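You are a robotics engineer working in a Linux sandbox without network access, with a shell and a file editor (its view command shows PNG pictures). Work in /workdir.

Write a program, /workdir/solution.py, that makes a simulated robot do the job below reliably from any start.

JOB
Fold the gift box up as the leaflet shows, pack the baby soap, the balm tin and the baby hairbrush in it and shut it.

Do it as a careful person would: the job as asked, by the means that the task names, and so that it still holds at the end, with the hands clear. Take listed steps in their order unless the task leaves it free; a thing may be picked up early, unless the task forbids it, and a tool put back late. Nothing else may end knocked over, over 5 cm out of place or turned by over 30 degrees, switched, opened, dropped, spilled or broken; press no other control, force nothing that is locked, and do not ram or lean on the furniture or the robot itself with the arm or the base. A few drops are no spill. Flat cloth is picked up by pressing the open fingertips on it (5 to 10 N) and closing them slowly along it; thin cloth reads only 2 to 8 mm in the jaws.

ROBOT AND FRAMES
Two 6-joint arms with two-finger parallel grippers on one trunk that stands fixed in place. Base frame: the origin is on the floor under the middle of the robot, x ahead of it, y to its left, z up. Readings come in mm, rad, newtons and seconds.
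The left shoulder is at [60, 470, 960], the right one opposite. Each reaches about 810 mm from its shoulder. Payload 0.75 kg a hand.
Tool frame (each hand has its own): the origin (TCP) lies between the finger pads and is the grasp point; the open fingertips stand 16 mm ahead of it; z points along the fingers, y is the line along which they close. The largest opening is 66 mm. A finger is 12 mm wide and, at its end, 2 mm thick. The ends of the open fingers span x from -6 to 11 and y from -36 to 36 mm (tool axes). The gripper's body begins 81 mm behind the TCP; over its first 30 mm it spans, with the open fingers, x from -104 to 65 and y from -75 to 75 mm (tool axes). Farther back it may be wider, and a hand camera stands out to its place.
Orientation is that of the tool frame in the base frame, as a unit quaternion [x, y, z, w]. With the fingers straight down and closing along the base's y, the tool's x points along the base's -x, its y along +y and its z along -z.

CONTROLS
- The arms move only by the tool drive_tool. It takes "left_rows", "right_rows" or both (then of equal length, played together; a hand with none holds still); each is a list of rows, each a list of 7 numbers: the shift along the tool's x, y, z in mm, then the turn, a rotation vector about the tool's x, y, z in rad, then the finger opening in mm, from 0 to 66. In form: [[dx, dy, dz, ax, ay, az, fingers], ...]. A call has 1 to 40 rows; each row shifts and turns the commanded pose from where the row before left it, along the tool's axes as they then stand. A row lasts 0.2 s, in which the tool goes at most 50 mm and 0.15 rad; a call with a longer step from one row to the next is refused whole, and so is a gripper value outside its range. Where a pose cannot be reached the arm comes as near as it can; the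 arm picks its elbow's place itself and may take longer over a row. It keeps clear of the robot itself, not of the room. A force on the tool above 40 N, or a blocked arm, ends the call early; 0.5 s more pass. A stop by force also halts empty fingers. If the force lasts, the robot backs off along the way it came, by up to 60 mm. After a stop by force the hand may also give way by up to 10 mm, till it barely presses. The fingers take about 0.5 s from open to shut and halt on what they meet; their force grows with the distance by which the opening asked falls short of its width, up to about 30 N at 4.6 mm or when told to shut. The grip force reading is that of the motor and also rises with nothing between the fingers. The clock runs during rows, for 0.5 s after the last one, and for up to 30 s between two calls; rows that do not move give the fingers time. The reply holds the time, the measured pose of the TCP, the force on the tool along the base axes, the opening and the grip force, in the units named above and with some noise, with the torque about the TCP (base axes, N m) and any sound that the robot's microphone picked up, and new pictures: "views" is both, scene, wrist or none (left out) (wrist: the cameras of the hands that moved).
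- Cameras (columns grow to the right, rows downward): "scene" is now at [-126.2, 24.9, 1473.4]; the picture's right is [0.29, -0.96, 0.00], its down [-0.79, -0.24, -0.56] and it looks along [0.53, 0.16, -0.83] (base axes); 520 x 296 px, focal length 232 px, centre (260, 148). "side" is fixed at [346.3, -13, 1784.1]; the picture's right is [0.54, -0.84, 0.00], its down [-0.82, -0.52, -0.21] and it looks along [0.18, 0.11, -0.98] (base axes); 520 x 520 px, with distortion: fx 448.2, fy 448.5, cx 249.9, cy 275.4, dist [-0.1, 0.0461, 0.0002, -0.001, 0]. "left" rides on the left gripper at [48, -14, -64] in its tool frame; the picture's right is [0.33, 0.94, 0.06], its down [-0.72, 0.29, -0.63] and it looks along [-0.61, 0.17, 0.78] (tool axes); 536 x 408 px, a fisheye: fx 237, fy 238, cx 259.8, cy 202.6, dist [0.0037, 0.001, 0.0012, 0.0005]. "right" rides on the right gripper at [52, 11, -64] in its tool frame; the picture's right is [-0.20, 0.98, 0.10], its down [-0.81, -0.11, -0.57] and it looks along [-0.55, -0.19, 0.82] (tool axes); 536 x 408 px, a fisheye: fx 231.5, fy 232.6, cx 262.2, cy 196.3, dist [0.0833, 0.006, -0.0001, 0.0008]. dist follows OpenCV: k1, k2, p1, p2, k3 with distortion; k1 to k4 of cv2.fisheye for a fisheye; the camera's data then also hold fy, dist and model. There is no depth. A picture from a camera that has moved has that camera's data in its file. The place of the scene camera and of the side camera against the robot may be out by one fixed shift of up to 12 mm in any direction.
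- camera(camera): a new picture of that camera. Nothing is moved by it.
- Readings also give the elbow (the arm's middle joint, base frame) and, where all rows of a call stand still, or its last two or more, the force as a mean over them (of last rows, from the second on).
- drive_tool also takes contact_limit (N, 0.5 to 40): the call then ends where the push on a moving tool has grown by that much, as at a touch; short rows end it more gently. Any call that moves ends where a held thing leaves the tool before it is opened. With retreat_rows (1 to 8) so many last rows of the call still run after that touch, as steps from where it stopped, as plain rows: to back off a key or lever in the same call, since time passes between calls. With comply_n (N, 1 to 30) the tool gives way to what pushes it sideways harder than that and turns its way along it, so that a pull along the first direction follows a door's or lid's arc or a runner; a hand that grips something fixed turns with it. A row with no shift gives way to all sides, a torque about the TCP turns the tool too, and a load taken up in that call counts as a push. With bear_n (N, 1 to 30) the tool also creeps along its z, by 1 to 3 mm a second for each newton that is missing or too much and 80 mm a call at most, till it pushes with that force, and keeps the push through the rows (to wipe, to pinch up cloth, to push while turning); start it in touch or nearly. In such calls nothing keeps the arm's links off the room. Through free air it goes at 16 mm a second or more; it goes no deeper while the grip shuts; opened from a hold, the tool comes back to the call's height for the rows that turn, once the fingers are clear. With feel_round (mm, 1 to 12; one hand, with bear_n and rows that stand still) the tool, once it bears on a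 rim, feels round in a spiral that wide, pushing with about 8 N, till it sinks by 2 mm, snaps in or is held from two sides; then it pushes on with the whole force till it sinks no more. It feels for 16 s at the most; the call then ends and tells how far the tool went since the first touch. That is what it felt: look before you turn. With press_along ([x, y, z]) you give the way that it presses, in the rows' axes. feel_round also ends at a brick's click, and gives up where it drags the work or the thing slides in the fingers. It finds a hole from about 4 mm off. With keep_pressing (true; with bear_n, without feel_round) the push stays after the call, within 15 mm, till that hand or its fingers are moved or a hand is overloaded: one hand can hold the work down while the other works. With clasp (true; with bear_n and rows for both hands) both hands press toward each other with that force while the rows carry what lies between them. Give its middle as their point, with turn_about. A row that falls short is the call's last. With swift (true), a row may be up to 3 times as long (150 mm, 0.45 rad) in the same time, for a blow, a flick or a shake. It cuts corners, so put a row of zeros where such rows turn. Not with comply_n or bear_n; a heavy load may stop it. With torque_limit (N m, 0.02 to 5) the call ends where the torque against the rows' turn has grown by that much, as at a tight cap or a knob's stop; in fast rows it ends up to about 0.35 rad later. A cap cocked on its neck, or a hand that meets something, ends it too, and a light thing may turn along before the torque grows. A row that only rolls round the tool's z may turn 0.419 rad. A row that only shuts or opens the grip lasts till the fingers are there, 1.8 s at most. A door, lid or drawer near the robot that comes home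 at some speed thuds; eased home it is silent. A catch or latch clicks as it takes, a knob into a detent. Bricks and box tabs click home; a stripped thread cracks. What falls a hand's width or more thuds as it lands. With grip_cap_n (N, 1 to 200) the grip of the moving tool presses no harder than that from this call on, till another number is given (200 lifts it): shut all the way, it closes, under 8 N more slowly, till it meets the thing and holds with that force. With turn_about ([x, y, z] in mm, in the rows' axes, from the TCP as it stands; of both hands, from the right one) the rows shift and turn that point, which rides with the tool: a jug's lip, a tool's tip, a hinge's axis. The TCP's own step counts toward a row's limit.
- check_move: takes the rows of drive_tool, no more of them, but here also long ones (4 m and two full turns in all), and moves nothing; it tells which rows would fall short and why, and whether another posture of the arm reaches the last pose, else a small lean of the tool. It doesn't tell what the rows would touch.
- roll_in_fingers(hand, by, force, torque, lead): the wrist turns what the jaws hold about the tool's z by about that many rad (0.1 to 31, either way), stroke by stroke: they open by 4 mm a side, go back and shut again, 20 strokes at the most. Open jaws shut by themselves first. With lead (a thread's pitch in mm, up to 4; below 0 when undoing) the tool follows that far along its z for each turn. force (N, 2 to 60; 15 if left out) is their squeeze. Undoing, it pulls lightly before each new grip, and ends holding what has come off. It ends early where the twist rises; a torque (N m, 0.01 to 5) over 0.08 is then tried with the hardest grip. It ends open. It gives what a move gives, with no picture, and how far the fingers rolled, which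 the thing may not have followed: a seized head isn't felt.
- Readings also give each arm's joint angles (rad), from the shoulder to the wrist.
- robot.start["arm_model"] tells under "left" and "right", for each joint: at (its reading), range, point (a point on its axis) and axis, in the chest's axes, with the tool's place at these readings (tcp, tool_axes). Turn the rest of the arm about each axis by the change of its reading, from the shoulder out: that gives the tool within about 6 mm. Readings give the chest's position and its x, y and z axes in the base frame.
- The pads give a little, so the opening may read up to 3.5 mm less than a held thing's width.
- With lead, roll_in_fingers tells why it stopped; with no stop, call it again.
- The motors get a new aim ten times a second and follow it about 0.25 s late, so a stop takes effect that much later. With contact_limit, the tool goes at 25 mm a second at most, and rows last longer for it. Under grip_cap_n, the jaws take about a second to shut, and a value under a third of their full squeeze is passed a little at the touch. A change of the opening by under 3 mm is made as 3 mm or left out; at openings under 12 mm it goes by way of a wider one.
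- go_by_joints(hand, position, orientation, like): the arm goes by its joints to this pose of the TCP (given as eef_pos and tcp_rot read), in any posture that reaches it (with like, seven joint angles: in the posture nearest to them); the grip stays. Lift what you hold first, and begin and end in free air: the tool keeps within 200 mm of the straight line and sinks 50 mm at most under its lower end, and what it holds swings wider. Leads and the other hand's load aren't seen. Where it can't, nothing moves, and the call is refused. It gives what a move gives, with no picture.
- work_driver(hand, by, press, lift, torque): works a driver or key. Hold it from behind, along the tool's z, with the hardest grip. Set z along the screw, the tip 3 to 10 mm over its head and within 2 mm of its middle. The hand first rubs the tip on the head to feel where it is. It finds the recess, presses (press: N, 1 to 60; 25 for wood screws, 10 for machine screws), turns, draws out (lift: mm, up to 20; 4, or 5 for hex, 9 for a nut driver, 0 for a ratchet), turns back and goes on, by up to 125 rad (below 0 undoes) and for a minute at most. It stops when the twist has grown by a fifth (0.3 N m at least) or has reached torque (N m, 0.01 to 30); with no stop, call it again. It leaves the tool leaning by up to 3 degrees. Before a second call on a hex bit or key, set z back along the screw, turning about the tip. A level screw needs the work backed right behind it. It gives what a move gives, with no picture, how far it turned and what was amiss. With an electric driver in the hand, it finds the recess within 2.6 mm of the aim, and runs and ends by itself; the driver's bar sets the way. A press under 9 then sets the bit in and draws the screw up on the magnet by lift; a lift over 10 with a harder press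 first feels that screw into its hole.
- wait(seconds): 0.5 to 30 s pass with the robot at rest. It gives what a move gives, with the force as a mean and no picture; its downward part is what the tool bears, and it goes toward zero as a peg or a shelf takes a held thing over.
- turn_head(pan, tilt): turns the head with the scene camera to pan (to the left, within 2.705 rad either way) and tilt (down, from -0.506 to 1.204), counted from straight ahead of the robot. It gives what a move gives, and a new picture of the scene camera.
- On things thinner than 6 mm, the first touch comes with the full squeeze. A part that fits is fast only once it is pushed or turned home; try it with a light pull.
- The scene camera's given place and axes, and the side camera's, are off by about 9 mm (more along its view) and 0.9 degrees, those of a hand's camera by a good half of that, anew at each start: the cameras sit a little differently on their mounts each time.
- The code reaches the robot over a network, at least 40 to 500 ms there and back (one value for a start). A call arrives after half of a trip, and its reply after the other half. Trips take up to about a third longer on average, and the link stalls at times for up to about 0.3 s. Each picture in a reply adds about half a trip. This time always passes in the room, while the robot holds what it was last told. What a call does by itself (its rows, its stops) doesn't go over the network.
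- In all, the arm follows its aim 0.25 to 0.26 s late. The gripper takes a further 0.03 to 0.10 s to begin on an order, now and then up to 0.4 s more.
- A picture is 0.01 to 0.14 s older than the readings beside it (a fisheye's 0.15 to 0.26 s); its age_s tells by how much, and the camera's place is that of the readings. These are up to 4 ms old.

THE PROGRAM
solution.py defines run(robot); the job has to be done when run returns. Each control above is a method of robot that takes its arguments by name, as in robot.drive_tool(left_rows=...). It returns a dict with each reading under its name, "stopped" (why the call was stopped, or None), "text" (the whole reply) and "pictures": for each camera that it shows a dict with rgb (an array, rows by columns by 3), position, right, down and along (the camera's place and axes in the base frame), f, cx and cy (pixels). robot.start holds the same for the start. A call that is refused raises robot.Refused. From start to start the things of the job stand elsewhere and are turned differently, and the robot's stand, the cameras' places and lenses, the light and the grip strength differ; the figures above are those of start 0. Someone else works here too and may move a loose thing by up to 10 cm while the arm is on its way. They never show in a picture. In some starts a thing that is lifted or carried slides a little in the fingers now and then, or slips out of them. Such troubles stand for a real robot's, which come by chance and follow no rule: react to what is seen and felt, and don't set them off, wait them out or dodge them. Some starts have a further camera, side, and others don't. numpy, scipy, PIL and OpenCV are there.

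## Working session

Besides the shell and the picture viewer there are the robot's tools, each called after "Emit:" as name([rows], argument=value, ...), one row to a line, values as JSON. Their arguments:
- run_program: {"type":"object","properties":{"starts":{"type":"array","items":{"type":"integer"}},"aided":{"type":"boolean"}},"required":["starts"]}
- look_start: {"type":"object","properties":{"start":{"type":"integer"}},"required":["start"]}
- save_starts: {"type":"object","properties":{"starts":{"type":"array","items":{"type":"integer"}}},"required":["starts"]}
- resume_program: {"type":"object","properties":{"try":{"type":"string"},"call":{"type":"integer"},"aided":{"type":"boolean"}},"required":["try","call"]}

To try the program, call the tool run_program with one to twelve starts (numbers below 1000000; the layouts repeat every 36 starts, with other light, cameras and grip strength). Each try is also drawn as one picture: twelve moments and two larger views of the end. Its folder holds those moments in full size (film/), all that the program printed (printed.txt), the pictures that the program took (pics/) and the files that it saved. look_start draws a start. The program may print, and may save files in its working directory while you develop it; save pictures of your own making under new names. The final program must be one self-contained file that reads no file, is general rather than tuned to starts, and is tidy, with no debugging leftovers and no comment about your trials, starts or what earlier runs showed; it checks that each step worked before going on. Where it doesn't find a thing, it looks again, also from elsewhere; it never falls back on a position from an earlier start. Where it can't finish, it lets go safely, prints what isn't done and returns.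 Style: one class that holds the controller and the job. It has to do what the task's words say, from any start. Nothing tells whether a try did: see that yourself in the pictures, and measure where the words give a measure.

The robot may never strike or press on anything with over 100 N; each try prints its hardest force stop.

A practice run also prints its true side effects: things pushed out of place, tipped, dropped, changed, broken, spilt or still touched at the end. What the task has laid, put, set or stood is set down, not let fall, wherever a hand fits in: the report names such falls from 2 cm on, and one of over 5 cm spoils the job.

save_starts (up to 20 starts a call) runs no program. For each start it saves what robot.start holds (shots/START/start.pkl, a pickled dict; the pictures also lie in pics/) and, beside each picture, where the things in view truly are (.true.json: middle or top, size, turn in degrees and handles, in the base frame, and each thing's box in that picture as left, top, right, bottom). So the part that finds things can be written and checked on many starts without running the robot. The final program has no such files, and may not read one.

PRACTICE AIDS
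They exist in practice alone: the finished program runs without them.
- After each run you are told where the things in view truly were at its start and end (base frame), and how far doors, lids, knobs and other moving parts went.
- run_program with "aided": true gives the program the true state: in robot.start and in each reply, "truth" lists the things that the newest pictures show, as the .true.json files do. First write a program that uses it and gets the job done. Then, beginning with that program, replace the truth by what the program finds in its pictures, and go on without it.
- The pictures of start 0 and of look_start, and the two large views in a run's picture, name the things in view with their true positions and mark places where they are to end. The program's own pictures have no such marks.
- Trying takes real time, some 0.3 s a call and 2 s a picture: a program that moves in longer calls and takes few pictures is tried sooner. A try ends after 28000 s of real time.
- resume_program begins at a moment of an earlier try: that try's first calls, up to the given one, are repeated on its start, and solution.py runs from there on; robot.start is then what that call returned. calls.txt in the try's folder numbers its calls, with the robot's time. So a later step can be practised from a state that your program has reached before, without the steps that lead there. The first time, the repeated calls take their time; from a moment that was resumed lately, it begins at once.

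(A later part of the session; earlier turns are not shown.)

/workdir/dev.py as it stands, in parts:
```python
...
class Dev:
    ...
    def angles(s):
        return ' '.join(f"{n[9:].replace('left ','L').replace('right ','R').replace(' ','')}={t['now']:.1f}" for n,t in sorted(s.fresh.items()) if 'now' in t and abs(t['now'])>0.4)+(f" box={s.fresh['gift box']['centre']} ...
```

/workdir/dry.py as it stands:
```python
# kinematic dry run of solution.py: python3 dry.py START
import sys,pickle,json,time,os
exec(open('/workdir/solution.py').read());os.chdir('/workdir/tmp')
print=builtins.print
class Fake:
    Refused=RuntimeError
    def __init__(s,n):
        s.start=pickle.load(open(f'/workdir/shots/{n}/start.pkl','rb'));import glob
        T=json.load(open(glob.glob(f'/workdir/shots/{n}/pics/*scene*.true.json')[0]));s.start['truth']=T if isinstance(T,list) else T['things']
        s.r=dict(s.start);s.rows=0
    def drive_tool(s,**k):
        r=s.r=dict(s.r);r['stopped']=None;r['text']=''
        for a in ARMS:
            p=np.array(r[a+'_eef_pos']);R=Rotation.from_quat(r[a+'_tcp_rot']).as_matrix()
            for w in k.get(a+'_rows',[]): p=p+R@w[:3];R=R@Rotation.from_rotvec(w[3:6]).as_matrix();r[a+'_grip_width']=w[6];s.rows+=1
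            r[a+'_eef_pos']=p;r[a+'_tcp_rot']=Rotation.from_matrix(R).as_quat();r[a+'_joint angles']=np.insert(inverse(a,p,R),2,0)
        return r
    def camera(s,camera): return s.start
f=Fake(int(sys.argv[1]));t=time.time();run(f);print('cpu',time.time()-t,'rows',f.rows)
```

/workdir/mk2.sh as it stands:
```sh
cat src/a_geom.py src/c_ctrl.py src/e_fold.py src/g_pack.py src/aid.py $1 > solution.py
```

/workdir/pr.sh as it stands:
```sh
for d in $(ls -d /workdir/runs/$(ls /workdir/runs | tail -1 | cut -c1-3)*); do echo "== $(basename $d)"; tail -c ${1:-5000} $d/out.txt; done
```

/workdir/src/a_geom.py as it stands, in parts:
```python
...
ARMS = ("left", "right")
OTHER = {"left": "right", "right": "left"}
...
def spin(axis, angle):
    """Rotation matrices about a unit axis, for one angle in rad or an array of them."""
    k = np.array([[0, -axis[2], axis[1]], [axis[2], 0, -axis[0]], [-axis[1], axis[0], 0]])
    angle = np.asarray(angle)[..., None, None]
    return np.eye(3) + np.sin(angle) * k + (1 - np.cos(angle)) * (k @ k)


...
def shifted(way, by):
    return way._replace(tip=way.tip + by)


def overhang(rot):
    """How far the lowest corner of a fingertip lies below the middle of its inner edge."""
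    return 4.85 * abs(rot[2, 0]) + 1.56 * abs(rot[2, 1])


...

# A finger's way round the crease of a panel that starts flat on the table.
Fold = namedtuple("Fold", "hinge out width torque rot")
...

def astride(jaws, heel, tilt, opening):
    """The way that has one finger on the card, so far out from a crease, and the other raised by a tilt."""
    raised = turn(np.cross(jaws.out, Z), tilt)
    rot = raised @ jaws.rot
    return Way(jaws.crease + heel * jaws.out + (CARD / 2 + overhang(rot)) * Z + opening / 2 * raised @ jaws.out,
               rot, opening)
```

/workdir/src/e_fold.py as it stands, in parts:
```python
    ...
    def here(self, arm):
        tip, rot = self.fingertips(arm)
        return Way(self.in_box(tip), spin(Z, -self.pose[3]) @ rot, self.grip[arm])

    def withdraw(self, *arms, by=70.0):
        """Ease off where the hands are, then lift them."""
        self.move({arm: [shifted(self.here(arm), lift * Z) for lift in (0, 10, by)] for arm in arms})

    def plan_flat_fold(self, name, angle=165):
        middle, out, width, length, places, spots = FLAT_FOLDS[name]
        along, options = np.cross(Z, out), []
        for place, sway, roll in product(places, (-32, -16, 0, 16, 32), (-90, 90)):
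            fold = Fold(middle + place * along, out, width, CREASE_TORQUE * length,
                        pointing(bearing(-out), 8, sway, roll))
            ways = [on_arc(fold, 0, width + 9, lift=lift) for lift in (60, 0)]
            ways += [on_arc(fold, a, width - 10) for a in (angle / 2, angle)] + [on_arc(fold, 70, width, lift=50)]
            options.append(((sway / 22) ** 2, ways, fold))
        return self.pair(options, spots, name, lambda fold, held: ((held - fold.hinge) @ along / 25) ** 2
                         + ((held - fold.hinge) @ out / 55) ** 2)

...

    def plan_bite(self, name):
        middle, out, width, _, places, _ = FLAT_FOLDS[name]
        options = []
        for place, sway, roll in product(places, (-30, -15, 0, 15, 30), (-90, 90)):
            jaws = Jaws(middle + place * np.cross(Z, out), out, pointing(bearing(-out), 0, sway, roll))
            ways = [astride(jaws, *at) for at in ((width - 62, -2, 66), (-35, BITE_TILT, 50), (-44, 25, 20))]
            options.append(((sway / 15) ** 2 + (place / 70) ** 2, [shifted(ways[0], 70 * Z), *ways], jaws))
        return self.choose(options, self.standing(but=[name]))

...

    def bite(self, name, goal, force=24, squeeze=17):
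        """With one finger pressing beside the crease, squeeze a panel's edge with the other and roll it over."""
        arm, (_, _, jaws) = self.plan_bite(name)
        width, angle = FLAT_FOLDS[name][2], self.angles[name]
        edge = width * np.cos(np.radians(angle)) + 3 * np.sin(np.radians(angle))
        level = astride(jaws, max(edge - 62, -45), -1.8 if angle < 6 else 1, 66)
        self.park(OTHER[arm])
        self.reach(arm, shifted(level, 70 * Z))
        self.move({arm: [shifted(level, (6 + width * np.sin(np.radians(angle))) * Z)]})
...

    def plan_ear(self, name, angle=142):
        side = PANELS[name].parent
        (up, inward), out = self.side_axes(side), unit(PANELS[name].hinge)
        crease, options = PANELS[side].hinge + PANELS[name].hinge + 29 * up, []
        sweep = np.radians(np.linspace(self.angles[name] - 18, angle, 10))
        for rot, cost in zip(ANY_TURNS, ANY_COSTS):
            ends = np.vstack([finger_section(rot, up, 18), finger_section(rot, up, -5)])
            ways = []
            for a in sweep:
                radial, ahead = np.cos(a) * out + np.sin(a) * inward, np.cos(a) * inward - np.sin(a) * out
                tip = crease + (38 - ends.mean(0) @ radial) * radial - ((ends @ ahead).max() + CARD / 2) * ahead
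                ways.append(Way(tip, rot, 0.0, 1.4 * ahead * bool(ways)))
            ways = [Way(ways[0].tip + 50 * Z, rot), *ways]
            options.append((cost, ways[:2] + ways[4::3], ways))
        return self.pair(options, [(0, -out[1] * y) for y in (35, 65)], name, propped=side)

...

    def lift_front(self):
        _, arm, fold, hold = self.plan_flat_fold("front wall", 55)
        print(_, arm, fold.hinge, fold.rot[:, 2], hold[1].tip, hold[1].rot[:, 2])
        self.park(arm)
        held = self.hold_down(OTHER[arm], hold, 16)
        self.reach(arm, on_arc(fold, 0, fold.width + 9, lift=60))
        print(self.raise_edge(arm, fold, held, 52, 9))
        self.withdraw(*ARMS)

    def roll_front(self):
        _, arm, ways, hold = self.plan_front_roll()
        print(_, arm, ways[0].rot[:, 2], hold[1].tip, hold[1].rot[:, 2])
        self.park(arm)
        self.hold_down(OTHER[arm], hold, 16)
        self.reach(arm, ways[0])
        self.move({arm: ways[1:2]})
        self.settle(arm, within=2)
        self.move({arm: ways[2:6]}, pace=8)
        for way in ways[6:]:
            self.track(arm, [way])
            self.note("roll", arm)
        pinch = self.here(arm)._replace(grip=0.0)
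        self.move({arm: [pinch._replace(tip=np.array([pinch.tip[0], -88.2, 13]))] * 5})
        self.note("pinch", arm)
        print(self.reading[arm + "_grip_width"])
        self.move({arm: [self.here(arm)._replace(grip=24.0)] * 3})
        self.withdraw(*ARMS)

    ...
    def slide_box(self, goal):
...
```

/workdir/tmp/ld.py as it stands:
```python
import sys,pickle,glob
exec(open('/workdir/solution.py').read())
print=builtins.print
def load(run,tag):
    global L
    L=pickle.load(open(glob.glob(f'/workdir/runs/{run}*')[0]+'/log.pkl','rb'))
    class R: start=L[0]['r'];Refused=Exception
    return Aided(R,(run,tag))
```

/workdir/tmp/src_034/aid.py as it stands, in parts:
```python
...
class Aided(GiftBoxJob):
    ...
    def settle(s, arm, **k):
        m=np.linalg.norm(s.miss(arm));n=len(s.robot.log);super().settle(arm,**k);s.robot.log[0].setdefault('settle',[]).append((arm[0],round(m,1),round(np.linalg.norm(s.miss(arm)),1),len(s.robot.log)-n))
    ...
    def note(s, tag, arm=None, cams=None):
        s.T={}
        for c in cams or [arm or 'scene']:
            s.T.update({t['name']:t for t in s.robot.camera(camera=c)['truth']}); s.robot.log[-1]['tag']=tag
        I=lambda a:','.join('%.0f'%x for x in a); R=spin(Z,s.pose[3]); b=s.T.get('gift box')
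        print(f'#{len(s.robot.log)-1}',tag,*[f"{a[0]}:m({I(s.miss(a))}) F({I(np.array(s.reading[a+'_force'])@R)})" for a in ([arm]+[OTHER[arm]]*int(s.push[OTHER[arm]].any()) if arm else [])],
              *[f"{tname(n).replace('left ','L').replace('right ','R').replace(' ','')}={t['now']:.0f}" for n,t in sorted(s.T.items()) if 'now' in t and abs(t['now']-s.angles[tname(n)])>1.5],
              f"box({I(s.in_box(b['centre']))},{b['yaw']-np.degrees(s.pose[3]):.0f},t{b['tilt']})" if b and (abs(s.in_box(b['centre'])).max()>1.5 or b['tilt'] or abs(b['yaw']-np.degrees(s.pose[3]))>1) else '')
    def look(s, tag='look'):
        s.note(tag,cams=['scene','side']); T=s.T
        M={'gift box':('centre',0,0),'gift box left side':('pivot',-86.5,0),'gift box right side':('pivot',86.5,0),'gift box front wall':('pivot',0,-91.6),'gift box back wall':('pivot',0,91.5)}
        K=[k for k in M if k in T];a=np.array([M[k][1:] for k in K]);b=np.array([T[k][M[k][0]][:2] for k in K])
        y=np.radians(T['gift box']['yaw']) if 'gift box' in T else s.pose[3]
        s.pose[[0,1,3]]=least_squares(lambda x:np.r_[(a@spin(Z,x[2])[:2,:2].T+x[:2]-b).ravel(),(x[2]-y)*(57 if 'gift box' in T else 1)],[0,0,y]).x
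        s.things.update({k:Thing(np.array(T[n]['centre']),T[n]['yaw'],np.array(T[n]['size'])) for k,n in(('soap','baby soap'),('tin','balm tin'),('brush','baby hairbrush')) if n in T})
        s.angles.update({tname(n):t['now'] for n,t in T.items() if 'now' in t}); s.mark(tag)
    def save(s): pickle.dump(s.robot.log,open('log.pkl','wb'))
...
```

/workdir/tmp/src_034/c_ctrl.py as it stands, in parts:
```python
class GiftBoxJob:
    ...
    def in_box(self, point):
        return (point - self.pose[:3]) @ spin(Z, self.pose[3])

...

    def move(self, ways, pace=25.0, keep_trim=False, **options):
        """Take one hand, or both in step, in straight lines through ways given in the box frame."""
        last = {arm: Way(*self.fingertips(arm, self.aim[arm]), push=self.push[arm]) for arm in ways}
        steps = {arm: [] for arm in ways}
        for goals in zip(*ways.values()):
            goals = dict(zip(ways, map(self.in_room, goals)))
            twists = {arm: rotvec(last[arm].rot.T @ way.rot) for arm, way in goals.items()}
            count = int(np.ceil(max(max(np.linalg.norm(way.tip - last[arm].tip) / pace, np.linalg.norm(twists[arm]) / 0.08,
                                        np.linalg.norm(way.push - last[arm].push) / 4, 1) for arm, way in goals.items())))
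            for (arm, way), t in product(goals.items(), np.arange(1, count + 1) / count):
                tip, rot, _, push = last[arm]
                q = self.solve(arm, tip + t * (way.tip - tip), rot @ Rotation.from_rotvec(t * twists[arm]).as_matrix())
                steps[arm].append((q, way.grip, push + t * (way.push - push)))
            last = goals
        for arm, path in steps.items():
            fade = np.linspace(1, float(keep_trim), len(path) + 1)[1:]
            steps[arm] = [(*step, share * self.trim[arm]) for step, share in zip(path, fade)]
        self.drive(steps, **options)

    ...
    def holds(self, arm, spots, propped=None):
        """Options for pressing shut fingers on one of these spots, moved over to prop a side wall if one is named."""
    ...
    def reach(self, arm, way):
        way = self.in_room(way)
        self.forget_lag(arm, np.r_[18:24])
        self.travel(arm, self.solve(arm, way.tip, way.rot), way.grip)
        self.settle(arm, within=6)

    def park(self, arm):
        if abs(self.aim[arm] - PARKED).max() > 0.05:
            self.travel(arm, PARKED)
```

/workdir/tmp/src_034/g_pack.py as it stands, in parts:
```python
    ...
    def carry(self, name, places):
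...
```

```bash
cd /workdir && sh pr.sh 8000
```

```text
== 035_start32
#2 0 
#9 t-1 w63/52 h-15.9 l:m(-0,1,-1) F(6,-1,19) 
#11 t-2 w63/51 h-17.2 l:m(-1,1,-1) F(5,-0,19) 
#13 t1 w63/51 h-18.2 l:m(-1,2,-1) F(6,-1,24) Rside=4 box(-2,0,0,0,t0)
#15 t10 w62/51 h-19.0 l:m(-1,2,-1) F(5,-0,26) Rside=16 box(-3,1,0,1,t0)
#17 t22 w49/50 h-18.2 l:m(-5,2,-3) F(2,-0,24) Rside=4 box(-4,-0,0,1,t0)
#19 t35 w48/50 h-19.0 l:m(-2,2,-1) F(4,0,21) Rside=4 box(-5,0,0,1,t0)
#24 right side0 Rside=4 box(-10,1,0,1,t0)
#33 t-1 w61/52 h-13.2 l:m(-0,2,-0) F(3,-0,20) 
#35 t-2 w60/50 h-12.4 l:m(0,2,-0) F(3,1,21) 
#37 t1 w60/50 h-12.0 l:m(0,2,-1) F(6,-2,24) Rside=7 
#39 t10 w59/50 h-12.3 l:m(-1,2,-1) F(5,-1,24) Rside=19 
#41 t22 w53/50 h-10.4 l:m(-1,3,-2) F(2,1,27) Rside=30 box(-4,-0,0,0,t0)
#43 t35 w52/50 h-10.7 l:m(-1,2,-1) F(2,2,26) Rside=44 box(-4,-0,0,0,t0)
#48 right side1 Rside=19 box(-5,-0,0,1,t0)
#57 t1 w62/52 h-16.9 l:m(0,0,-0) F(5,0,26) 
#59 t10 w53/50 h-13.5 l:m(-1,2,-2) F(5,-0,27) Rside=30 box(-4,1,0,0,t0)
#61 t22 w51/48 h-12.6 l:m(-0,3,-1) F(0,2,28) Rside=44 box(-4,1,0,0,t0)
#63 t35 w49/48 h-13.6 l:m(-2,1,-1) F(-2,7,30) Rside=59 box(-4,1,0,0,t0)
#68 right side2 Rside=28 box(-7,1,0,0,t0)
#77 t1 w59/52 h-18.0 l:m(-2,2,-1) F(3,-0,25) 
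#79 t10 w50/47 h-15.3 l:m(-1,3,-2) F(2,2,28) Rside=40 box(-4,2,0,0,t0)
#81 t22 w48/46 h-15.7 l:m(-1,3,-0) F(2,2,30) Rside=56 box(-5,2,0,0,t0)
#83 t35 w46/46 h-16.6 l:m(-2,2,-0) F(0,4,28) Rside=71 box(-5,2,0,0,t0)
#85 t35 w38/34 h-12.2 l:m(6,4,3) F(4,-0,26) Rside=66 box(-11,2,0,0,t0)
#87 t35 w38/26 h-12.0 l:m(5,4,5) F(3,3,30) Rside=66 box(-11,2,0,0,t0)
#92 right side3 Rside=35 box(-15,2,0,0,t0)
#101 t1 w59/52 h-21.3 l:m(-2,-0,-0) F(4,1,21) 
#103 t10 w46/47 h-20.3 l:m(-5,-1,-2) F(2,-1,26) Rside=62 
#105 t22 w42/43 h-20.6 l:m(-2,0,-2) F(3,-1,23) Rside=78 
#107 t35 w41/43 h-21.7 l:m(-2,-0,-0) F(3,1,20) Rside=90 
#109 t35 w28/29 h-20.8 l:m(0,-0,-1) F(3,1,24) Rside=106 box(-2,0,0,0,t0)
#111 t35 w18/20 h-20.2 l:m(-0,-0,-1) F(4,-3,22) Rside=117 box(-2,0,0,0,t0)
#116 right side4 Rside=64 box(-8,1,0,0,t0)
#125 t-1 w65/52 h-21.6 l:m(-2,0,1) F(-8,4,28) 
#127 t-2 w64/53 h-19.9 l:m(-1,0,1) F(-6,4,27) 
#129 t1 w63/52 h-20.1 l:m(1,0,-0) F(-7,3,25) Lwing=3 
#131 t10 w62/51 h-20.2 l:m(0,0,-1) F(-6,4,24) Lwing=16 
#133 t22 w57/50 h-17.9 l:m(0,-0,-1) F(-8,3,25) Lwing=33 
#135 t35 w49/45 h-12.7 l:m(-2,0,-2) F(-9,4,26) Lwing=48 
#140 left wing0 Lwing=21 box(4,-1,0,-0,t0)
#149 t1 w60/52 h-22.1 l:m(0,1,-1) F(-5,3,29) 
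#151 t10 w56/48 h-20.1 l:m(0,1,-1) F(-8,4,26) Lwing=36 
#153 t22 w48/44 h-16.2 l:m(-1,1,-1) F(-6,3,24) Lwing=53 
#155 t35 w42/40 h-13.0 l:m(-1,1,-2) F(-7,3,25) Lwing=68 
#160 left wing1 Lwing=33 box(3,-1,0,-0,t0)
#168 t1 w59/52 h-26.2 l:m(0,-2,-1) F(-5,-0,22) 
#170 t10 w51/47 h-22.6 l:m(0,-2,-1) F(-6,2,20) Lwing=51 
#172 t22 w42/39 h-18.8 l:m(0,-1,-2) F(-5,2,22) Lwing=68 
#174 t35 w36/37 h-18.3 l:m(2,-2,-2) F(-5,0,22) Lwing=86 
#176 t35 w21/24 h-15.0 l:m(-2,-1,-1) F(-8,4,27) Lwing=101 box(2,-1,0,-1,t0)
#181 left wing2 Lwing=54 box(8,-3,0,-1,t0)
#188 t1 w53/52 h-34.5 l:m(4,1,-0) F(-1,-1,20) Lwing=62 
#190 t10 w41/41 h-34.3 l:m(6,1,-1) F(1,-2,12) Lwing=88 
#192 t22 w30/29 h-32.9 l:m(3,1,-3) F(-2,0,19) Lwing=116 
#194 t35 w27/28 h-33.9 l:m(2,2,-1) F(-6,3,24) Lwing=126 
#196 t35 w19/20 h-32.4 l:m(-1,2,-1) F(-8,4,29) Lwing=146 
#198 t12 w22/20 h-36.2 l:m(3,0,1) F(-4,1,22) Lwing=160 
#203 left wing3 Lwing=90 box(5,-2,0,0,t0)
#209 t1 w52/52 h-42.7 l:m(4,1,-1) F(-2,1,21) 
#211 t10 w42/40 h-42.3 l:m(5,1,-2) F(-2,3,19) Lwing=118 
#213 t22 w31/30 h-41.8 l:m(4,2,-3) F(-3,2,20) Lwing=142 
#215 t35 w19/19 h-40.9 l:m(4,2,-4) F(-2,1,21) Lwing=157 
#217 t12 w18/19 h-40.3 l:m(-0,2,-0) F(-9,5,25) Lwing=171 
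#222 left wing4 Lwing=98 box(6,-3,0,-1,t0)
```

```bash
cd /workdir
python3 - <<'E'
s=open('src/e_fold.py').read()
a=s.index('    def plan_flat_fold'); b=s.index('    def plan_bite')
s=s[:a]+s[b:]
a=s.index('    def bite'); b=s.index('    def plan_ear')
new='''    def bite(self, name, goal):
        """With one finger pressing beside the crease, squeeze a panel's edge with the other and roll it over."""
        arm, (_, _, jaws) = self.plan_bite(name)
        width, angle = FLAT_FOLDS[name][2], self.angles[name]
        edge, height = width * np.cos(np.radians(angle)) + angle / 30, width * np.sin(np.radians(angle))
        level = astride(jaws, max(edge - 62, -45), -1.8 if angle < 6 else 1, 66)
        self.park(OTHER[arm])
        self.reach(arm, shifted(level, 70 * Z))
        self.move({arm: [shifted(level, (6 + height) * Z)]})
        self.settle(arm)
        self.move({arm: [shifted(level, 5 * Z)]}, pace=15)
        self.move({arm: [level, level._replace(push=-BITE_PRESS * Z)]}, pace=3)
        squeeze = np.interp(angle, (5, 15, 28, 40), (16, 12, 13, 20))
        if angle < 6:
            steps = [(-1.8, 9), (-2.8, 9), (1, 9), (10, squeeze), (BITE_TILT, squeeze)]
        else:
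            steps = [(1, 9), (15, squeeze), (BITE_TILT, squeeze)]
        if angle > 30:
            steps += [(BITE_TILT, 20)] + [(min(BITE_TILT, 5 + 180 - goal), 20)] * (angle > 50)
        for n, (tilt, cap) in enumerate(steps):
            heel, opening = self.heel(arm, jaws), self.opening(arm)
            least = max(opening - 13, 19, -heel * np.sin(np.radians(goal)) / np.sin(np.radians(goal - BITE_TILT)),
                        (edge + 1) * (angle <= 30))
            way = astride(jaws, heel, tilt, max(least, opening - np.interp(angle, (20, 45), (3, 13))))
            self.move({arm: [way._replace(grip=least, push=-BITE_PRESS * Z - 3 * jaws.out)] * (1 if n else 3)},
                      pace=3, grip_cap_n=float(cap))
            if n>len(steps)-2: self.note("t%d w%.0f/%.0f h%.1f" % (tilt, self.opening(arm), least, self.heel(arm, jaws)), arm)
        heel = self.heel(arm, jaws)
        self.move({arm: [astride(jaws, heel, tilt, opening)._replace(push=-12 * Z)
                         for opening in np.arange(66, self.opening(arm) - 1, -5)[::-1]]}, grip_cap_n=200)
        self.withdraw(arm)

'''
s=s[:a]+new+s[b:]
a=s.index('    def lift_front'); b=s.index('    def roll_front')
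s=s[:a]+s[b:]
s=s.replace("middle, out, width, _, places, _ = FLAT_FOLDS[name]","middle, out, width, places = FLAT_FOLDS[name]")
open('src/e_fold.py','w').write(s)
s=open('src/a_geom.py').read()
a=s.index("# A finger's way round"); b=s.index('def astride')
s=s[:a]+'''# Panels that are folded while their neighbour lies flat: middle of the crease, way out, width, places along the edge.
FLAT_FOLDS = {
    "left side": (-86.5 * X, -X, 49, [-50, -25, 0, 25, 50]),
    "right side": (86.5 * X, X, 49, [-50, -25, 0, 25, 50]),
    "wall top": (-140.7 * Y, -Y, 52.9, [-12, 0, 12]),
    "left wing": (-82 * X + 243 * Y, -X, 40.8, [-30, 0, 30]),
    "right wing": (82 * X + 243 * Y, X, 40.8, [-30, 0, 30]),
    "flap": (313.8 * Y, Y, 42.2, [-30, 0, 30]),
}
BITE_TILT, BITE_PRESS = 35.0, 24.0
Jaws = namedtuple("Jaws", "crease out rot")


'''+s[b:]
open('src/a_geom.py','w').write(s)
E
cat > x.py <<'E'
def run(robot):
    j=Aided(robot)
    try:
        j.look('0')
        B=lambda x,y:j.in_box(np.array([x,y,0.]))[:2]
        j.carry('soap',[(0,*B(380,-300),h) for h in range(0,360,45)]); j.look('soap')
        j.carry('tin',[(0,*B(490,-310),h) for h in range(0,360,45)]); j.look('tin')
        j.slide_box(np.array([420,20,0,0.])); j.look('slid')
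        for n,g,r in (('right side',147,76),('left side',147,76)):
            for k in range(7):
                try: j.bite(n,g)
                except Setback as e: print(n,e); j.withdraw(*ARMS)
                j.look(n)
                if j.angles[n]>r: break
    finally: j.save()
E
sh mk2.sh x.py; export OMP_NUM_THREADS=1; python3 dry.py 32 2>&1| tail -3
```

```text
  File "<string>", line 812, in run
  File "<string>", line 703, in slide_box
Setback: the box does not slide as it should
```

Emit:
run_program(starts=[32], aided=true)

```text
start 32: the program crashed; ended at 307 s after 163 calls; force stops 0; side effects: none; picture: runs/036_start32/film.png
truly, at the start (base frame, mm): gift box middle [457.0, 95.0, 740.0], turned 14.0 degrees; baby soap middle [346.0, -157.0, 750.0], turned 79.0 degrees; gift box inside top [457.0, 97.0, 741.0], turned 14.0 degrees; balm tin middle [319.0, -75.0, 748.0], turned 162.0 degrees; baby hairbrush middle [639.0, -236.0, 748.0], turned 158.0 degrees; gift box left side middle [349.0, 68.0, 740.0], turned to 0.0 degrees (shut 90.0, open 0.0); gift box left back ear middle [322.0, 181.0, 740.0], turned to 0.0 degrees (shut 90.0, open 0.0); gift box left front ear middle [378.0, -46.0, 740.0], turned to -0.0 degrees (shut 90.0, open 0.0); gift box inner wall middle [498.0, -72.0, 740.0], turned to 0.0 degrees (shut 90.0, open 0.0); gift box back wall middle [429.0, 208.0, 740.0], turned to -0.0 degrees (shut 90.0, open 0.0); gift box front wall middle [485.0, -18.0, 740.0], turned to -0.0 degrees (shut 90.0, open 0.0); gift box wall top middle [492.0, -45.0, 740.0], turned to -0.0 degrees (shut 90.0, open 0.0); gift box right side middle [565.0, 122.0, 740.0], turned to 0.0 degrees (shut 90.0, open 0.0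); gift box left lid wing middle [304.0, 294.0, 740.0], turned to 0.0 degrees (shut 90.0, open 0.0); gift box lid middle [402.0, 315.0, 740.0], turned to 0.0 degrees (shut 90.0, open 0.0); gift box right back ear middle [537.0, 234.0, 740.0], turned to 0.0 degrees (shut 90.0, open 0.0)
truly, at the end (base frame, mm): gift box middle [358.0, 46.0, 740.0], turned 6.0 degrees; baby soap middle [379.0, -303.0, 750.0], turned 14.0 degrees; gift box inside top [358.0, 48.0, 741.0], turned 6.0 degrees; balm tin middle [487.0, -310.0, 748.0], turned 103.0 degrees; baby hairbrush middle [639.0, -236.0, 748.0], turned 158.0 degrees; gift box right side middle [466.0, 58.0, 751.0], turned to 27.2 degrees (shut 90.0, open 0.0); gift box right back ear middle [454.0, 173.0, 751.0], turned to 0.0 degrees (shut 90.0, open 0.0); gift box back wall middle [346.0, 162.0, 740.0], turned to -0.0 degrees (shut 90.0, open 0.0); gift box right front ear middle [478.0, -59.0, 751.0], turned to 0.1 degrees (shut 90.0, open 0.0); gift box front wall middle [371.0, -69.0, 740.0], turned to 0.1 degrees (shut 90.0, open 0.0); gift box right lid wing middle [434.0, 286.0, 740.0], turned to 0.0 degrees (shut 90.0, open 0.0); gift box lid middle [334.0, 272.0, 740.0], turned to 0.0 degrees (shut 90.0, open 0.0); gift box wall top middle [374.0, -97.0, 740.0], turned to 0.0 degrees (shut 90.0, open 0.0); gift box left side middle [248.0, 34.0, 740.0], turned to 0.0 degrees (shut 90.0, open 0.0); gift box left back ear middle [236.0, 150.0, 740.0], turned to 0.0 degrees (shut 90.0, open 0.0); gift box inner wall middle [376.0, -124.0, 740.0], turned to 0.0 degrees (shut 90.0, open 0.0)
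truly, parts that move: gift box left side turns from 90 (shut) to 0 (open) degrees: 0 at the start, 0 to 0 on the way, 0 at the end; gift box left back ear turns from 90 (shut) to 0 (open) degrees: 0 at the start, 0 to 0 on the way, 0 at the end; gift box left front ear turns from 90 (shut) to 0 (open) degrees: -0 at the start, -0 to -0 on the way, 0 at the end; gift box inner wall turns from 90 (shut) to 0 (open) degrees: 0 at the start, 0 to 0 on the way, 0 at the end; gift box back wall turns from 90 (shut) to 0 (open) degrees: -0 at the start, -0 to -0 on the way, -0 at the end; gift box front wall turns from 90 (shut) to 0 (open) degrees: -0 at the start, -0 to 0.3 on the way, 0.1 at the end; gift box wall top turns from 90 (shut) to 0 (open) degrees: -0 at the start, -0 to -0 on the way, 0 at the end; gift box right side turns from 90 (shut) to 0 (open) degrees: 0 at the start, 0 to 58 on the way, 27.2 at the end
Traceback (most recent call last):
  File "solution.py", line 815, in run
    try: j.bite(n,g)
         ~~~~~~^^^^^
  File "solution.py", line 556, in bite
    arm, (_, _, jaws) = self.plan_bite(name)
                        ~~~~~~~~~~~~~~^^^^^^
  File "solution.py", line 543, in plan_bite
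    return self.choose(options, self.standing(but=[name]))
           ~~~~~~~~~~~^^^^^^^^^^^^^^^^^^^^^^^^^^^^^^^^^^^^
  File "solution.py", line 429, in choose
    raise Setback("out of reach")
<run_path>.Setback: out of reach

During handling of the above exception, another exception occurred:

Traceback (most recent call last):
  File "solution.py", line 816, in run
    except Setback as e: print(n,e); j.withdraw(*ARMS)
                                     ~~~~~~~~~~^^^^^^^
  File "solution.py", line 534, in withdraw
    self.move({arm: [shifted(self.here(arm), lift * Z) for lift in (0, 10, by)] for arm in arms})
    ~~~~~~~~~^^^^^^^^^^^^^^^^^^^^^^^^^^^^^^^^^^^^^^^^^^^^^^^^^^^^^^^^^^^^^^^^^^^^^^^^^^^^^^^^^^^^
  File "solution.py", line 359, in move
    self.drive(steps, **options)
    ~~~~~~~~~~^^^^^^^^^^^^^^^^^^
  File "solution.py", line 777, in drive
    super().drive(steps, **o)
    ~~~~~~~~~~~~~^^^^^^^^^^^^
  File "solution.py", line 327, in drive
    raise Setback("a pose was out of reach")
<run_path>.Setback: a pose was out of reach
```

```bash
cd /workdir && sh pr.sh 8000
```

```text
== 036_start32
#2 0 
soap 0.013612499999995316 right [ 0.  0. -1.] [-170.02 -364.78    2.  ]
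45.1
45.1 [-2.02 -3.    0.37]
#15 soap 
tin 0.013612499999995316 right [ 0.  0. -1.] [ -65.66 -400.93    2.  ]
44.6
44.6 [-1.83  0.68 -1.46]
#26 tin 
#37 slid r:m(-4,-2,-1) F(1,1,21) l:m(1,4,-1) F(-2,11,17) box(-43,-60,0,-13,t0)
#40 look box(-43,-60,0,-13,t0)
#42 slid 
#56 t35 w48/50 h-18.2 l:m(-2,4,0) F(-1,3,23) box(-10,4,0,1,t0)
#60 right side box(-11,4,0,1,t0)
#71 t35 w49/50 h-16.2 l:m(-1,2,0) F(-2,6,24) box(-7,3,0,0,t0)
#75 right side box(-8,3,0,0,t0)
#88 t35 w48/50 h-19.3 l:m(-4,1,-2) F(-3,7,25) box(-8,3,0,0,t0)
#92 right side box(-9,3,0,0,t0)
#105 t35 w48/50 h-17.9 l:m(-3,3,-1) F(3,0,24) Rside=2 box(-9,4,0,1,t0)
#109 right side Rside=2 box(-12,4,0,1,t0)
#120 t35 w49/50 h-16.8 l:m(-3,4,-1) F(-3,4,23) Rside=4 box(-9,3,0,1,t0)
#124 right side Rside=4 box(-12,4,0,-0,t0)
#137 t35 w51/50 h-17.6 l:m(-2,4,1) F(-1,3,21) Rside=42 box(-11,3,0,2,t0)
#141 right side Rside=18 box(-13,4,0,1,t0)
#152 t35 w51/48 h-17.0 l:m(-1,2,-0) F(2,2,20) Rside=58 box(-5,2,0,1,t0)
#156 right side Rside=27 box(-7,2,0,1,t0)
left side out of reach
#159 left side 
left side out of reach
#162 left side 
left side out of reach
   ! 163 right hand out of reach, approached as far as the arm can: row 4 (row 4: joint 5 at its end (1 is at the shoulder); short by 11.0 mm and 0.0 rad)
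```

```bash
cd /workdir && python3 - <<'E'
s=open('src/e_fold.py').read()
s=s.replace("(1, 9), (10, squeeze), (BITE_TILT, squeeze)]","(1, 9), (BITE_TILT, squeeze)]")
s=s.replace("steps = [(1, 9), (15, squeeze), (BITE_TILT, squeeze)]","steps = [(1, 9)] + [(15, squeeze)] * (angle > 30) + [(BITE_TILT, squeeze)]")
s=s.replace("push=-BITE_PRESS * Z - 3 * jaws.out)] * (1 if n else 3)},\n                      pace=3,","push=-BITE_PRESS * Z)] * (1 if n else 3)},\n                      pace=5, swing=0.145,")
s=s.replace("(16, 12, 13, 20)","(18, 13, 13, 20)")
open('src/e_fold.py','w').write(s)
s=open('src/c_ctrl.py').read()
s=s.replace("pace=25.0, keep_trim","pace=25.0, swing=0.08, keep_trim").replace("np.linalg.norm(twists[arm]) / 0.08","np.linalg.norm(twists[arm]) / swing")
open('src/c_ctrl.py','w').write(s)
E
cat > x.py <<'E'
def run(robot):
    j=Aided(robot,('036','slid'))
    try:
        for n,g,r in (('right side',147,76),('left side',147,76)):
            for k in range(7):
                j.bite(n,g)
                j.look(n)
                if j.angles[n]>r: break
    finally: j.save()
E
sh mk2.sh x.py
```

```text
(no output)
```

Emit:
resume_program(try="036_start32", call=42, aided=true)

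```text
start 32: the program ran to its end; ended at 408 s after 178 calls; force stops 0; side effects: none; picture: runs/037_start32/film.png
truly, at the start (base frame, mm): gift box middle [457.0, 95.0, 740.0], turned 14.0 degrees; baby soap middle [346.0, -157.0, 750.0], turned 79.0 degrees; gift box inside top [457.0, 97.0, 741.0], turned 14.0 degrees; balm tin middle [319.0, -75.0, 748.0], turned 162.0 degrees; baby hairbrush middle [639.0, -236.0, 748.0], turned 158.0 degrees; gift box left side middle [349.0, 68.0, 740.0], turned to 0.0 degrees (shut 90.0, open 0.0); gift box left back ear middle [322.0, 181.0, 740.0], turned to 0.0 degrees (shut 90.0, open 0.0); gift box left front ear middle [378.0, -46.0, 740.0], turned to -0.0 degrees (shut 90.0, open 0.0); gift box inner wall middle [498.0, -72.0, 740.0], turned to 0.0 degrees (shut 90.0, open 0.0); gift box back wall middle [429.0, 208.0, 740.0], turned to -0.0 degrees (shut 90.0, open 0.0); gift box front wall middle [485.0, -18.0, 740.0], turned to -0.0 degrees (shut 90.0, open 0.0); gift box wall top middle [492.0, -45.0, 740.0], turned to -0.0 degrees (shut 90.0, open 0.0); gift box right side middle [565.0, 122.0, 740.0], turned to 0.0 degrees (shut 90.0, open 0.0); gift box left lid wing middle [304.0, 294.0, 740.0], turned to 0.0 degrees (shut 90.0, open 0.0); gift box lid middle [402.0, 315.0, 740.0], turned to 0.0 degrees (shut 90.0, open 0.0); gift box right back ear middle [537.0, 234.0, 740.0], turned to 0.0 degrees (shut 90.0, open 0.0)
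truly, at the end (base frame, mm): gift box middle [419.0, 26.0, 740.0], turned 6.0 degrees; baby soap middle [379.0, -303.0, 750.0], turned 14.0 degrees; gift box inside top [419.0, 28.0, 741.0], turned 6.0 degrees; balm tin middle [487.0, -310.0, 748.0], turned 103.0 degrees; baby hairbrush middle [639.0, -236.0, 748.0], turned 158.0 degrees; gift box left side middle [329.0, 16.0, 764.0], turned to 79.5 degrees (shut 90.0, open 0.0); gift box left back ear middle [316.0, 131.0, 764.0], turned to -1.3 degrees (shut 90.0, open 0.0); gift box left front ear middle [341.0, -100.0, 764.0], turned to -1.3 degrees (shut 90.0, open 0.0); gift box back wall middle [407.0, 142.0, 740.0], turned to -0.0 degrees (shut 90.0, open 0.0); gift box front wall middle [432.0, -90.0, 740.0], turned to 0.1 degrees (shut 90.0, open 0.0); gift box wall top middle [434.0, -117.0, 740.0], turned to 0.0 degrees (shut 90.0, open 0.0); gift box right side middle [530.0, 38.0, 740.0], turned to 0.1 degrees (shut 90.0, open 0.0); gift box inner wall middle [437.0, -145.0, 740.0], turned to 0.0 degrees (shut 90.0, open 0.0); gift box right back ear middle [517.0, 153.0, 740.0], turned to 0.0 degrees (shut 90.0, open 0.0); gift box right front ear middle [542.0, -79.0, 740.0], turned to 0.1 degrees (shut 90.0, open 0.0); gift box left lid wing middle [294.0, 245.0, 740.0], turned to 0.0 degrees (shut 90.0, open 0.0)
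truly, parts that move: gift box left side turns from 90 (shut) to 0 (open) degrees: 0 at the start, 0 to 140.8 on the way, 79.5 at the end; gift box left back ear turns from 90 (shut) to 0 (open) degrees: 0 at the start, -13 to 0 on the way, -1.3 at the end; gift box left front ear turns from 90 (shut) to 0 (open) degrees: -0 at the start, -13 to 0.1 on the way, -1.3 at the end; gift box inner wall turns from 90 (shut) to 0 (open) degrees: 0 at the start, 0 to 0 on the way, 0 at the end; gift box back wall turns from 90 (shut) to 0 (open) degrees: -0 at the start, -0 to -0 on the way, -0 at the end; gift box front wall turns from 90 (shut) to 0 (open) degrees: -0 at the start, -0 to 0.3 on the way, 0.1 at the end; gift box wall top turns from 90 (shut) to 0 (open) degrees: -0 at the start, -0 to -0 on the way, 0 at the end; gift box right side turns from 90 (shut) to 0 (open) degrees: 0 at the start, 0 to 4.1 on the way, 0.1 at the end
```

```bash
cd /workdir && sh pr.sh 8000
```

```text
== 037_start32
#13 t35 w49/50 h-15.8 l:m(-5,3,-4) F(-6,4,26) box(-2,1,0,1,t0)
#17 right side box(-5,2,0,1,t0)
#28 t35 w48/50 h-14.5 l:m(-3,3,-2) F(-4,2,27) box(-4,3,0,1,t0)
#32 right side box(-6,3,0,1,t0)
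#42 t35 w50/50 h-10.7 l:m(-3,-0,-1) F(-5,5,26) box(-2,1,0,-0,t0)
#46 right side box(-3,1,0,-0,t0)
#57 t35 w49/50 h-10.7 l:m(-2,1,-1) F(-4,1,23) box(-3,2,0,1,t0)
#61 right side box(-4,2,0,1,t0)
#71 t35 w48/50 h-13.5 l:m(-4,1,-3) F(-8,5,28) 
#75 right side 
#87 t35 w48/50 h-13.4 l:m(-4,3,-3) F(-4,4,25) box(-4,3,0,1,t0)
#91 right side box(-5,3,0,1,t0)
#103 t35 w49/50 h-11.2 l:m(-4,1,-2) F(-7,5,25) 
#107 right side 
#119 t35 w52/50 h-7.2 l:m(1,1,1) F(-2,4,24) Lside=42 
#123 left side Lside=17 box(1,-2,0,0,t0)
#130 t35 w52/48 h-11.7 l:m(0,1,-1) F(-3,4,23) Lside=60 
#134 left side Lside=29 box(1,-2,0,-0,t0)
#143 t35 w48/46 h-18.2 l:m(2,1,-1) F(-2,3,22) Lside=78 
#147 left side Lside=40 box(3,-2,0,1,t0)
#157 t35 w19/19 h-19.5 l:m(-1,1,1) F(-2,6,28) Lside=118 
#161 left side Lside=64 box(4,-2,0,0,t0)
#174 t35 w22/20 h-34.9 l:m(-1,0,2) F(-1,4,24) Lbackear=-13 Lfrontear=-13 Lside=141 
#178 left side Lside=80 box(2,-1,0,0,t0)
```

```bash
cd /workdir && cat > tmp/tb.py <<'E'
exec(open('/workdir/tmp/ld.py').read())
j=load(sys.argv[1],sys.argv[2])
I=lambda a,f='%.0f':','.join(f%x for x in a)
for i in range(int(sys.argv[3]),min(len(L),int(sys.argv[4]))):
    for a in L[i].get('cmd',{}):
        j.reading=L[i]['r'];Rz=spin(Z,j.pose[3]);h=j.here(a);w=j.opening(a)
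        f=[h.tip+s*w/2*h.rot[:,1]-overhang(h.rot)*Z for s in(-1,1)]
        print(i,'%.1f'%j.reading['clock'],a[0],I(f[0],'%.1f'),'|',I(f[1],'%.1f'),'w%.1f'%w,'g%.0f'%j.reading[a+'_gripper_force'],'F',I(np.array(j.reading[a+'_force'])@Rz),'z',I(np.degrees(np.arcsin(h.rot[:2,2]))))
E
export OMP_NUM_THREADS=1; python3 tmp/tb.py 037 'right side' 3 15;  python3 tmp/tb.py 037 'right side' 94 104; python3 tmp/tb.py 037 'right side' 110 120
```

```text
3 98.8 l 101.8,35.5,9.6 | 167.5,31.6,7.6 w65.9 g0 F 2,-0,3 z -3,-15
4 100.3 l 99.1,38.9,2.6 | 164.9,35.3,0.3 w65.9 g0 F 5,-3,-3 z -3,-14
5 101.8 l 101.0,36.0,13.5 | 166.7,31.7,11.8 w65.9 g0 F 0,1,-2 z -2,-15
6 103.3 l 97.5,37.6,5.6 | 163.3,33.5,3.4 w65.9 g0 F 1,-1,0 z -3,-15
7 104.9 l 96.8,38.3,3.8 | 162.5,34.1,1.4 w65.9 g0 F -1,1,1 z -3,-15
8 107.8 l 97.8,38.5,1.0 | 163.2,35.2,-1.9 w65.6 g0 F -1,1,20 z -3,-15
9 109.7 l 98.2,38.1,1.5 | 161.2,34.9,-0.8 w63.2 g8 F 2,-3,19 z -3,-15
10 111.7 l 98.4,39.2,0.9 | 160.6,35.5,-1.9 w62.4 g8 F 2,-2,18 z -3,-15
11 113.2 l 97.7,39.5,1.7 | 159.7,36.2,2.4 w62.1 g7 F 3,-3,22 z -0,-15
12 115.4 l 96.3,40.2,1.2 | 136.8,37.6,28.5 w48.9 g0 F -5,4,26 z 32,-16
14 118.5 l 93.7,41.1,1.5 | 147.4,37.3,38.1 w65.1 g0 F -2,3,13 z 32,-17
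94 260.2 l 73.4,24.5,7.2 | 139.2,24.3,5.0 w65.9 g0 F -3,4,1 z -2,-15
95 261.7 l 74.8,25.8,6.1 | 140.7,26.0,4.2 w65.9 g0 F 4,-3,-2 z -2,-15
96 263.2 l 73.2,25.5,7.0 | 139.1,25.6,4.8 w65.9 g0 F 5,-5,-2 z -2,-15
97 264.8 l 71.8,27.5,3.5 | 137.6,27.3,1.2 w65.9 g0 F -1,-0,-1 z -2,-15
98 267.7 l 72.3,27.9,1.8 | 138.1,27.9,-0.9 w65.9 g0 F -4,4,27 z -2,-15
99 269.6 l 72.3,27.6,1.1 | 135.2,27.8,-1.4 w62.9 g8 F 3,-2,26 z -2,-15
100 271.7 l 75.1,27.8,2.1 | 135.5,27.6,-0.6 w60.5 g7 F 2,-2,24 z -3,-15
101 273.2 l 75.5,28.0,2.2 | 135.7,27.8,2.6 w60.2 g9 F 3,-1,25 z 0,-15
102 275.5 l 75.3,27.4,2.5 | 115.4,27.0,30.4 w48.9 g0 F -7,5,25 z 33,-14
110 288.3 l -136.8,-0.7,9.0 | -71.3,-0.9,11.2 w65.6 g0 F 1,-2,-2 z 2,-15
111 289.8 l -138.9,1.4,5.0 | -73.3,1.2,6.9 w65.6 g0 F -0,0,1 z 2,-15
112 291.3 l -139.3,2.2,3.1 | -73.7,2.0,4.8 w65.6 g0 F -1,0,1 z 1,-15
113 292.8 l -139.3,2.2,3.1 | -73.7,2.0,4.8 w65.6 g0 F 0,0,1 z 1,-15
114 295.7 l -138.7,1.1,0.8 | -72.9,0.6,3.1 w65.9 g1 F 0,-1,20 z 2,-15
115 297.6 l -136.1,1.5,0.3 | -74.0,0.5,2.6 w62.1 g7 F -0,-2,19 z 2,-15
116 299.6 l -135.2,1.2,0.4 | -77.7,0.8,2.9 w57.5 g7 F -2,3,29 z 2,-14
117 301.1 l -135.7,1.9,3.5 | -79.8,1.4,2.4 w55.9 g9 F -2,1,21 z -1,-14
118 303.4 l -122.5,1.7,32.1 | -79.3,1.1,3.0 w52.1 g8 F -2,4,24 z -33,-15
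```

```bash
cd /workdir && python3 - <<'E'
s=open('src/e_fold.py').read()
old=s[s.index("            way = astride(jaws, heel, tilt, max(least"):s.index("            if n>len(steps)-2")]
new='''            opening = max(least, opening - np.interp(angle, (20, 45), (2, 13)))
            ways = [astride(jaws, heel, t, opening)._replace(grip=least, push=-BITE_PRESS * Z)
                    for t in [last_tilt] * 3 * (cap != last_cap) + [tilt]]
            self.move({arm: ways}, pace=5, swing=0.11, **{"grip_cap_n": float(cap)} if cap != last_cap else {})
            last_tilt, last_cap = tilt, cap
'''
s=s.replace(old,new).replace("        for n, (tilt, cap) in enumerate(steps):","        last_tilt, last_cap = steps[0][0], None\n        for n, (tilt, cap) in enumerate(steps):")
s=s.replace("(cap != last_cap) + [tilt]","bool(cap != last_cap) + [tilt]")
open('src/e_fold.py','w').write(s)
E
sed -i "s/,('left side',147,76))/,)/" x.py
sh mk2.sh x.py
```

```text
(no output)
```

Emit:
resume_program(try="036_start32", call=42, aided=true)

```text
start 32: the program ran to its end; ended at 289 s after 107 calls; force stops 0; side effects: none; picture: runs/038_start32/film.png
truly, at the start (base frame, mm): gift box middle [457.0, 95.0, 740.0], turned 14.0 degrees; baby soap middle [346.0, -157.0, 750.0], turned 79.0 degrees; gift box inside top [457.0, 97.0, 741.0], turned 14.0 degrees; balm tin middle [319.0, -75.0, 748.0], turned 162.0 degrees; baby hairbrush middle [639.0, -236.0, 748.0], turned 158.0 degrees; gift box left side middle [349.0, 68.0, 740.0], turned to 0.0 degrees (shut 90.0, open 0.0); gift box left back ear middle [322.0, 181.0, 740.0], turned to 0.0 degrees (shut 90.0, open 0.0); gift box left front ear middle [378.0, -46.0, 740.0], turned to -0.0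 degrees (shut 90.0, open 0.0); gift box inner wall middle [498.0, -72.0, 740.0], turned to 0.0 degrees (shut 90.0, open 0.0); gift box back wall middle [429.0, 208.0, 740.0], turned to -0.0 degrees (shut 90.0, open 0.0); gift box front wall middle [485.0, -18.0, 740.0], turned to -0.0 degrees (shut 90.0, open 0.0); gift box wall top middle [492.0, -45.0, 740.0], turned to -0.0 degrees (shut 90.0, open 0.0); gift box right side middle [565.0, 122.0, 740.0], turned to 0.0 degrees (shut 90.0, open 0.0); gift box left lid wing middle [304.0, 294.0, 740.0], turned to 0.0 degrees (shut 90.0, open 0.0); gift box lid middle [402.0, 315.0, 740.0], turned to 0.0 degrees (shut 90.0, open 0.0); gift box right back ear middle [537.0, 234.0, 740.0], turned to 0.0 degrees (shut 90.0, open 0.0)
truly, at the end (base frame, mm): gift box middle [409.0, 34.0, 740.0], turned 5.0 degrees; baby soap middle [379.0, -303.0, 750.0], turned 14.0 degrees; gift box inside top [409.0, 35.0, 741.0], turned 5.0 degrees; balm tin middle [487.0, -310.0, 748.0], turned 103.0 degrees; baby hairbrush middle [639.0, -236.0, 748.0], turned 158.0 degrees; gift box right side middle [520.0, 44.0, 740.0], turned to 0.1 degrees (shut 90.0, open 0.0); gift box right back ear middle [509.0, 159.0, 740.0], turned to 0.0 degrees (shut 90.0, open 0.0); gift box back wall middle [399.0, 150.0, 740.0], turned to -0.0 degrees (shut 90.0, open 0.0); gift box right front ear middle [530.0, -73.0, 740.0], turned to 0.1 degrees (shut 90.0, open 0.0); gift box front wall middle [420.0, -82.0, 740.0], turned to 0.3 degrees (shut 90.0, open 0.0); gift box wall top middle [422.0, -110.0, 740.0], turned to 0.0 degrees (shut 90.0, open 0.0); gift box left side middle [298.0, 24.0, 740.0], turned to 0.0 degrees (shut 90.0, open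 0.0); gift box right lid wing middle [489.0, 273.0, 740.0], turned to 0.0 degrees (shut 90.0, open 0.0); gift box inner wall middle [425.0, -137.0, 740.0], turned to 0.0 degrees (shut 90.0, open 0.0); gift box lid middle [389.0, 260.0, 740.0], turned to 0.0 degrees (shut 90.0, open 0.0); gift box left back ear middle [288.0, 139.0, 740.0], turned to 0.0 degrees (shut 90.0, open 0.0)
truly, parts that move: gift box left side turns from 90 (shut) to 0 (open) degrees: 0 at the start, 0 to 0 on the way, 0 at the end; gift box left back ear turns from 90 (shut) to 0 (open) degrees: 0 at the start, 0 to 0 on the way, 0 at the end; gift box left front ear turns from 90 (shut) to 0 (open) degrees: -0 at the start, -0 to -0 on the way, 0 at the end; gift box inner wall turns from 90 (shut) to 0 (open) degrees: 0 at the start, 0 to 0 on the way, 0 at the end; gift box back wall turns from 90 (shut) to 0 (open) degrees: -0 at the start, -0 to -0 on the way, -0 at the end; gift box front wall turns from 90 (shut) to 0 (open) degrees: -0 at the start, -0 to 0.4 on the way, 0.3 at the end; gift box wall top turns from 90 (shut) to 0 (open) degrees: -0 at the start, -0 to -0 on the way, 0 at the end; gift box right side turns from 90 (shut) to 0 (open) degrees: 0 at the start, 0 to 4.1 on the way, 0.1 at the end
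```

```bash
cd /workdir && sh pr.sh 8000
```

```text
== 038_start32
#13 t35 w48/50 h-13.1 l:m(-5,2,-3) F(-6,4,25) 
#17 right side box(-3,1,0,1,t0)
#26 t35 w49/50 h-12.6 l:m(-5,2,-3) F(-7,4,25) 
#30 right side box(-2,1,0,0,t0)
#42 t35 w48/50 h-12.4 l:m(-5,1,-2) F(-6,5,26) box(-2,1,0,1,t0)
#46 right side box(-4,2,0,1,t0)
#57 t35 w49/50 h-10.8 l:m(-2,1,-2) F(-4,2,23) box(-3,2,0,1,t0)
#61 right side box(-4,2,0,1,t0)
#73 t35 w49/50 h-10.9 l:m(-3,2,-2) F(-9,6,29) box(-2,1,0,0,t0)
#77 right side box(-2,1,0,0,t0)
#87 t35 w49/50 h-9.5 l:m(-3,2,-2) F(-7,4,26) box(-2,1,0,1,t0)
#91 right side box(-3,2,0,1,t0)
#103 t35 w48/50 h-11.7 l:m(-4,2,-3) F(-5,4,25) 
#107 right side box(-2,1,0,0,t0)
```

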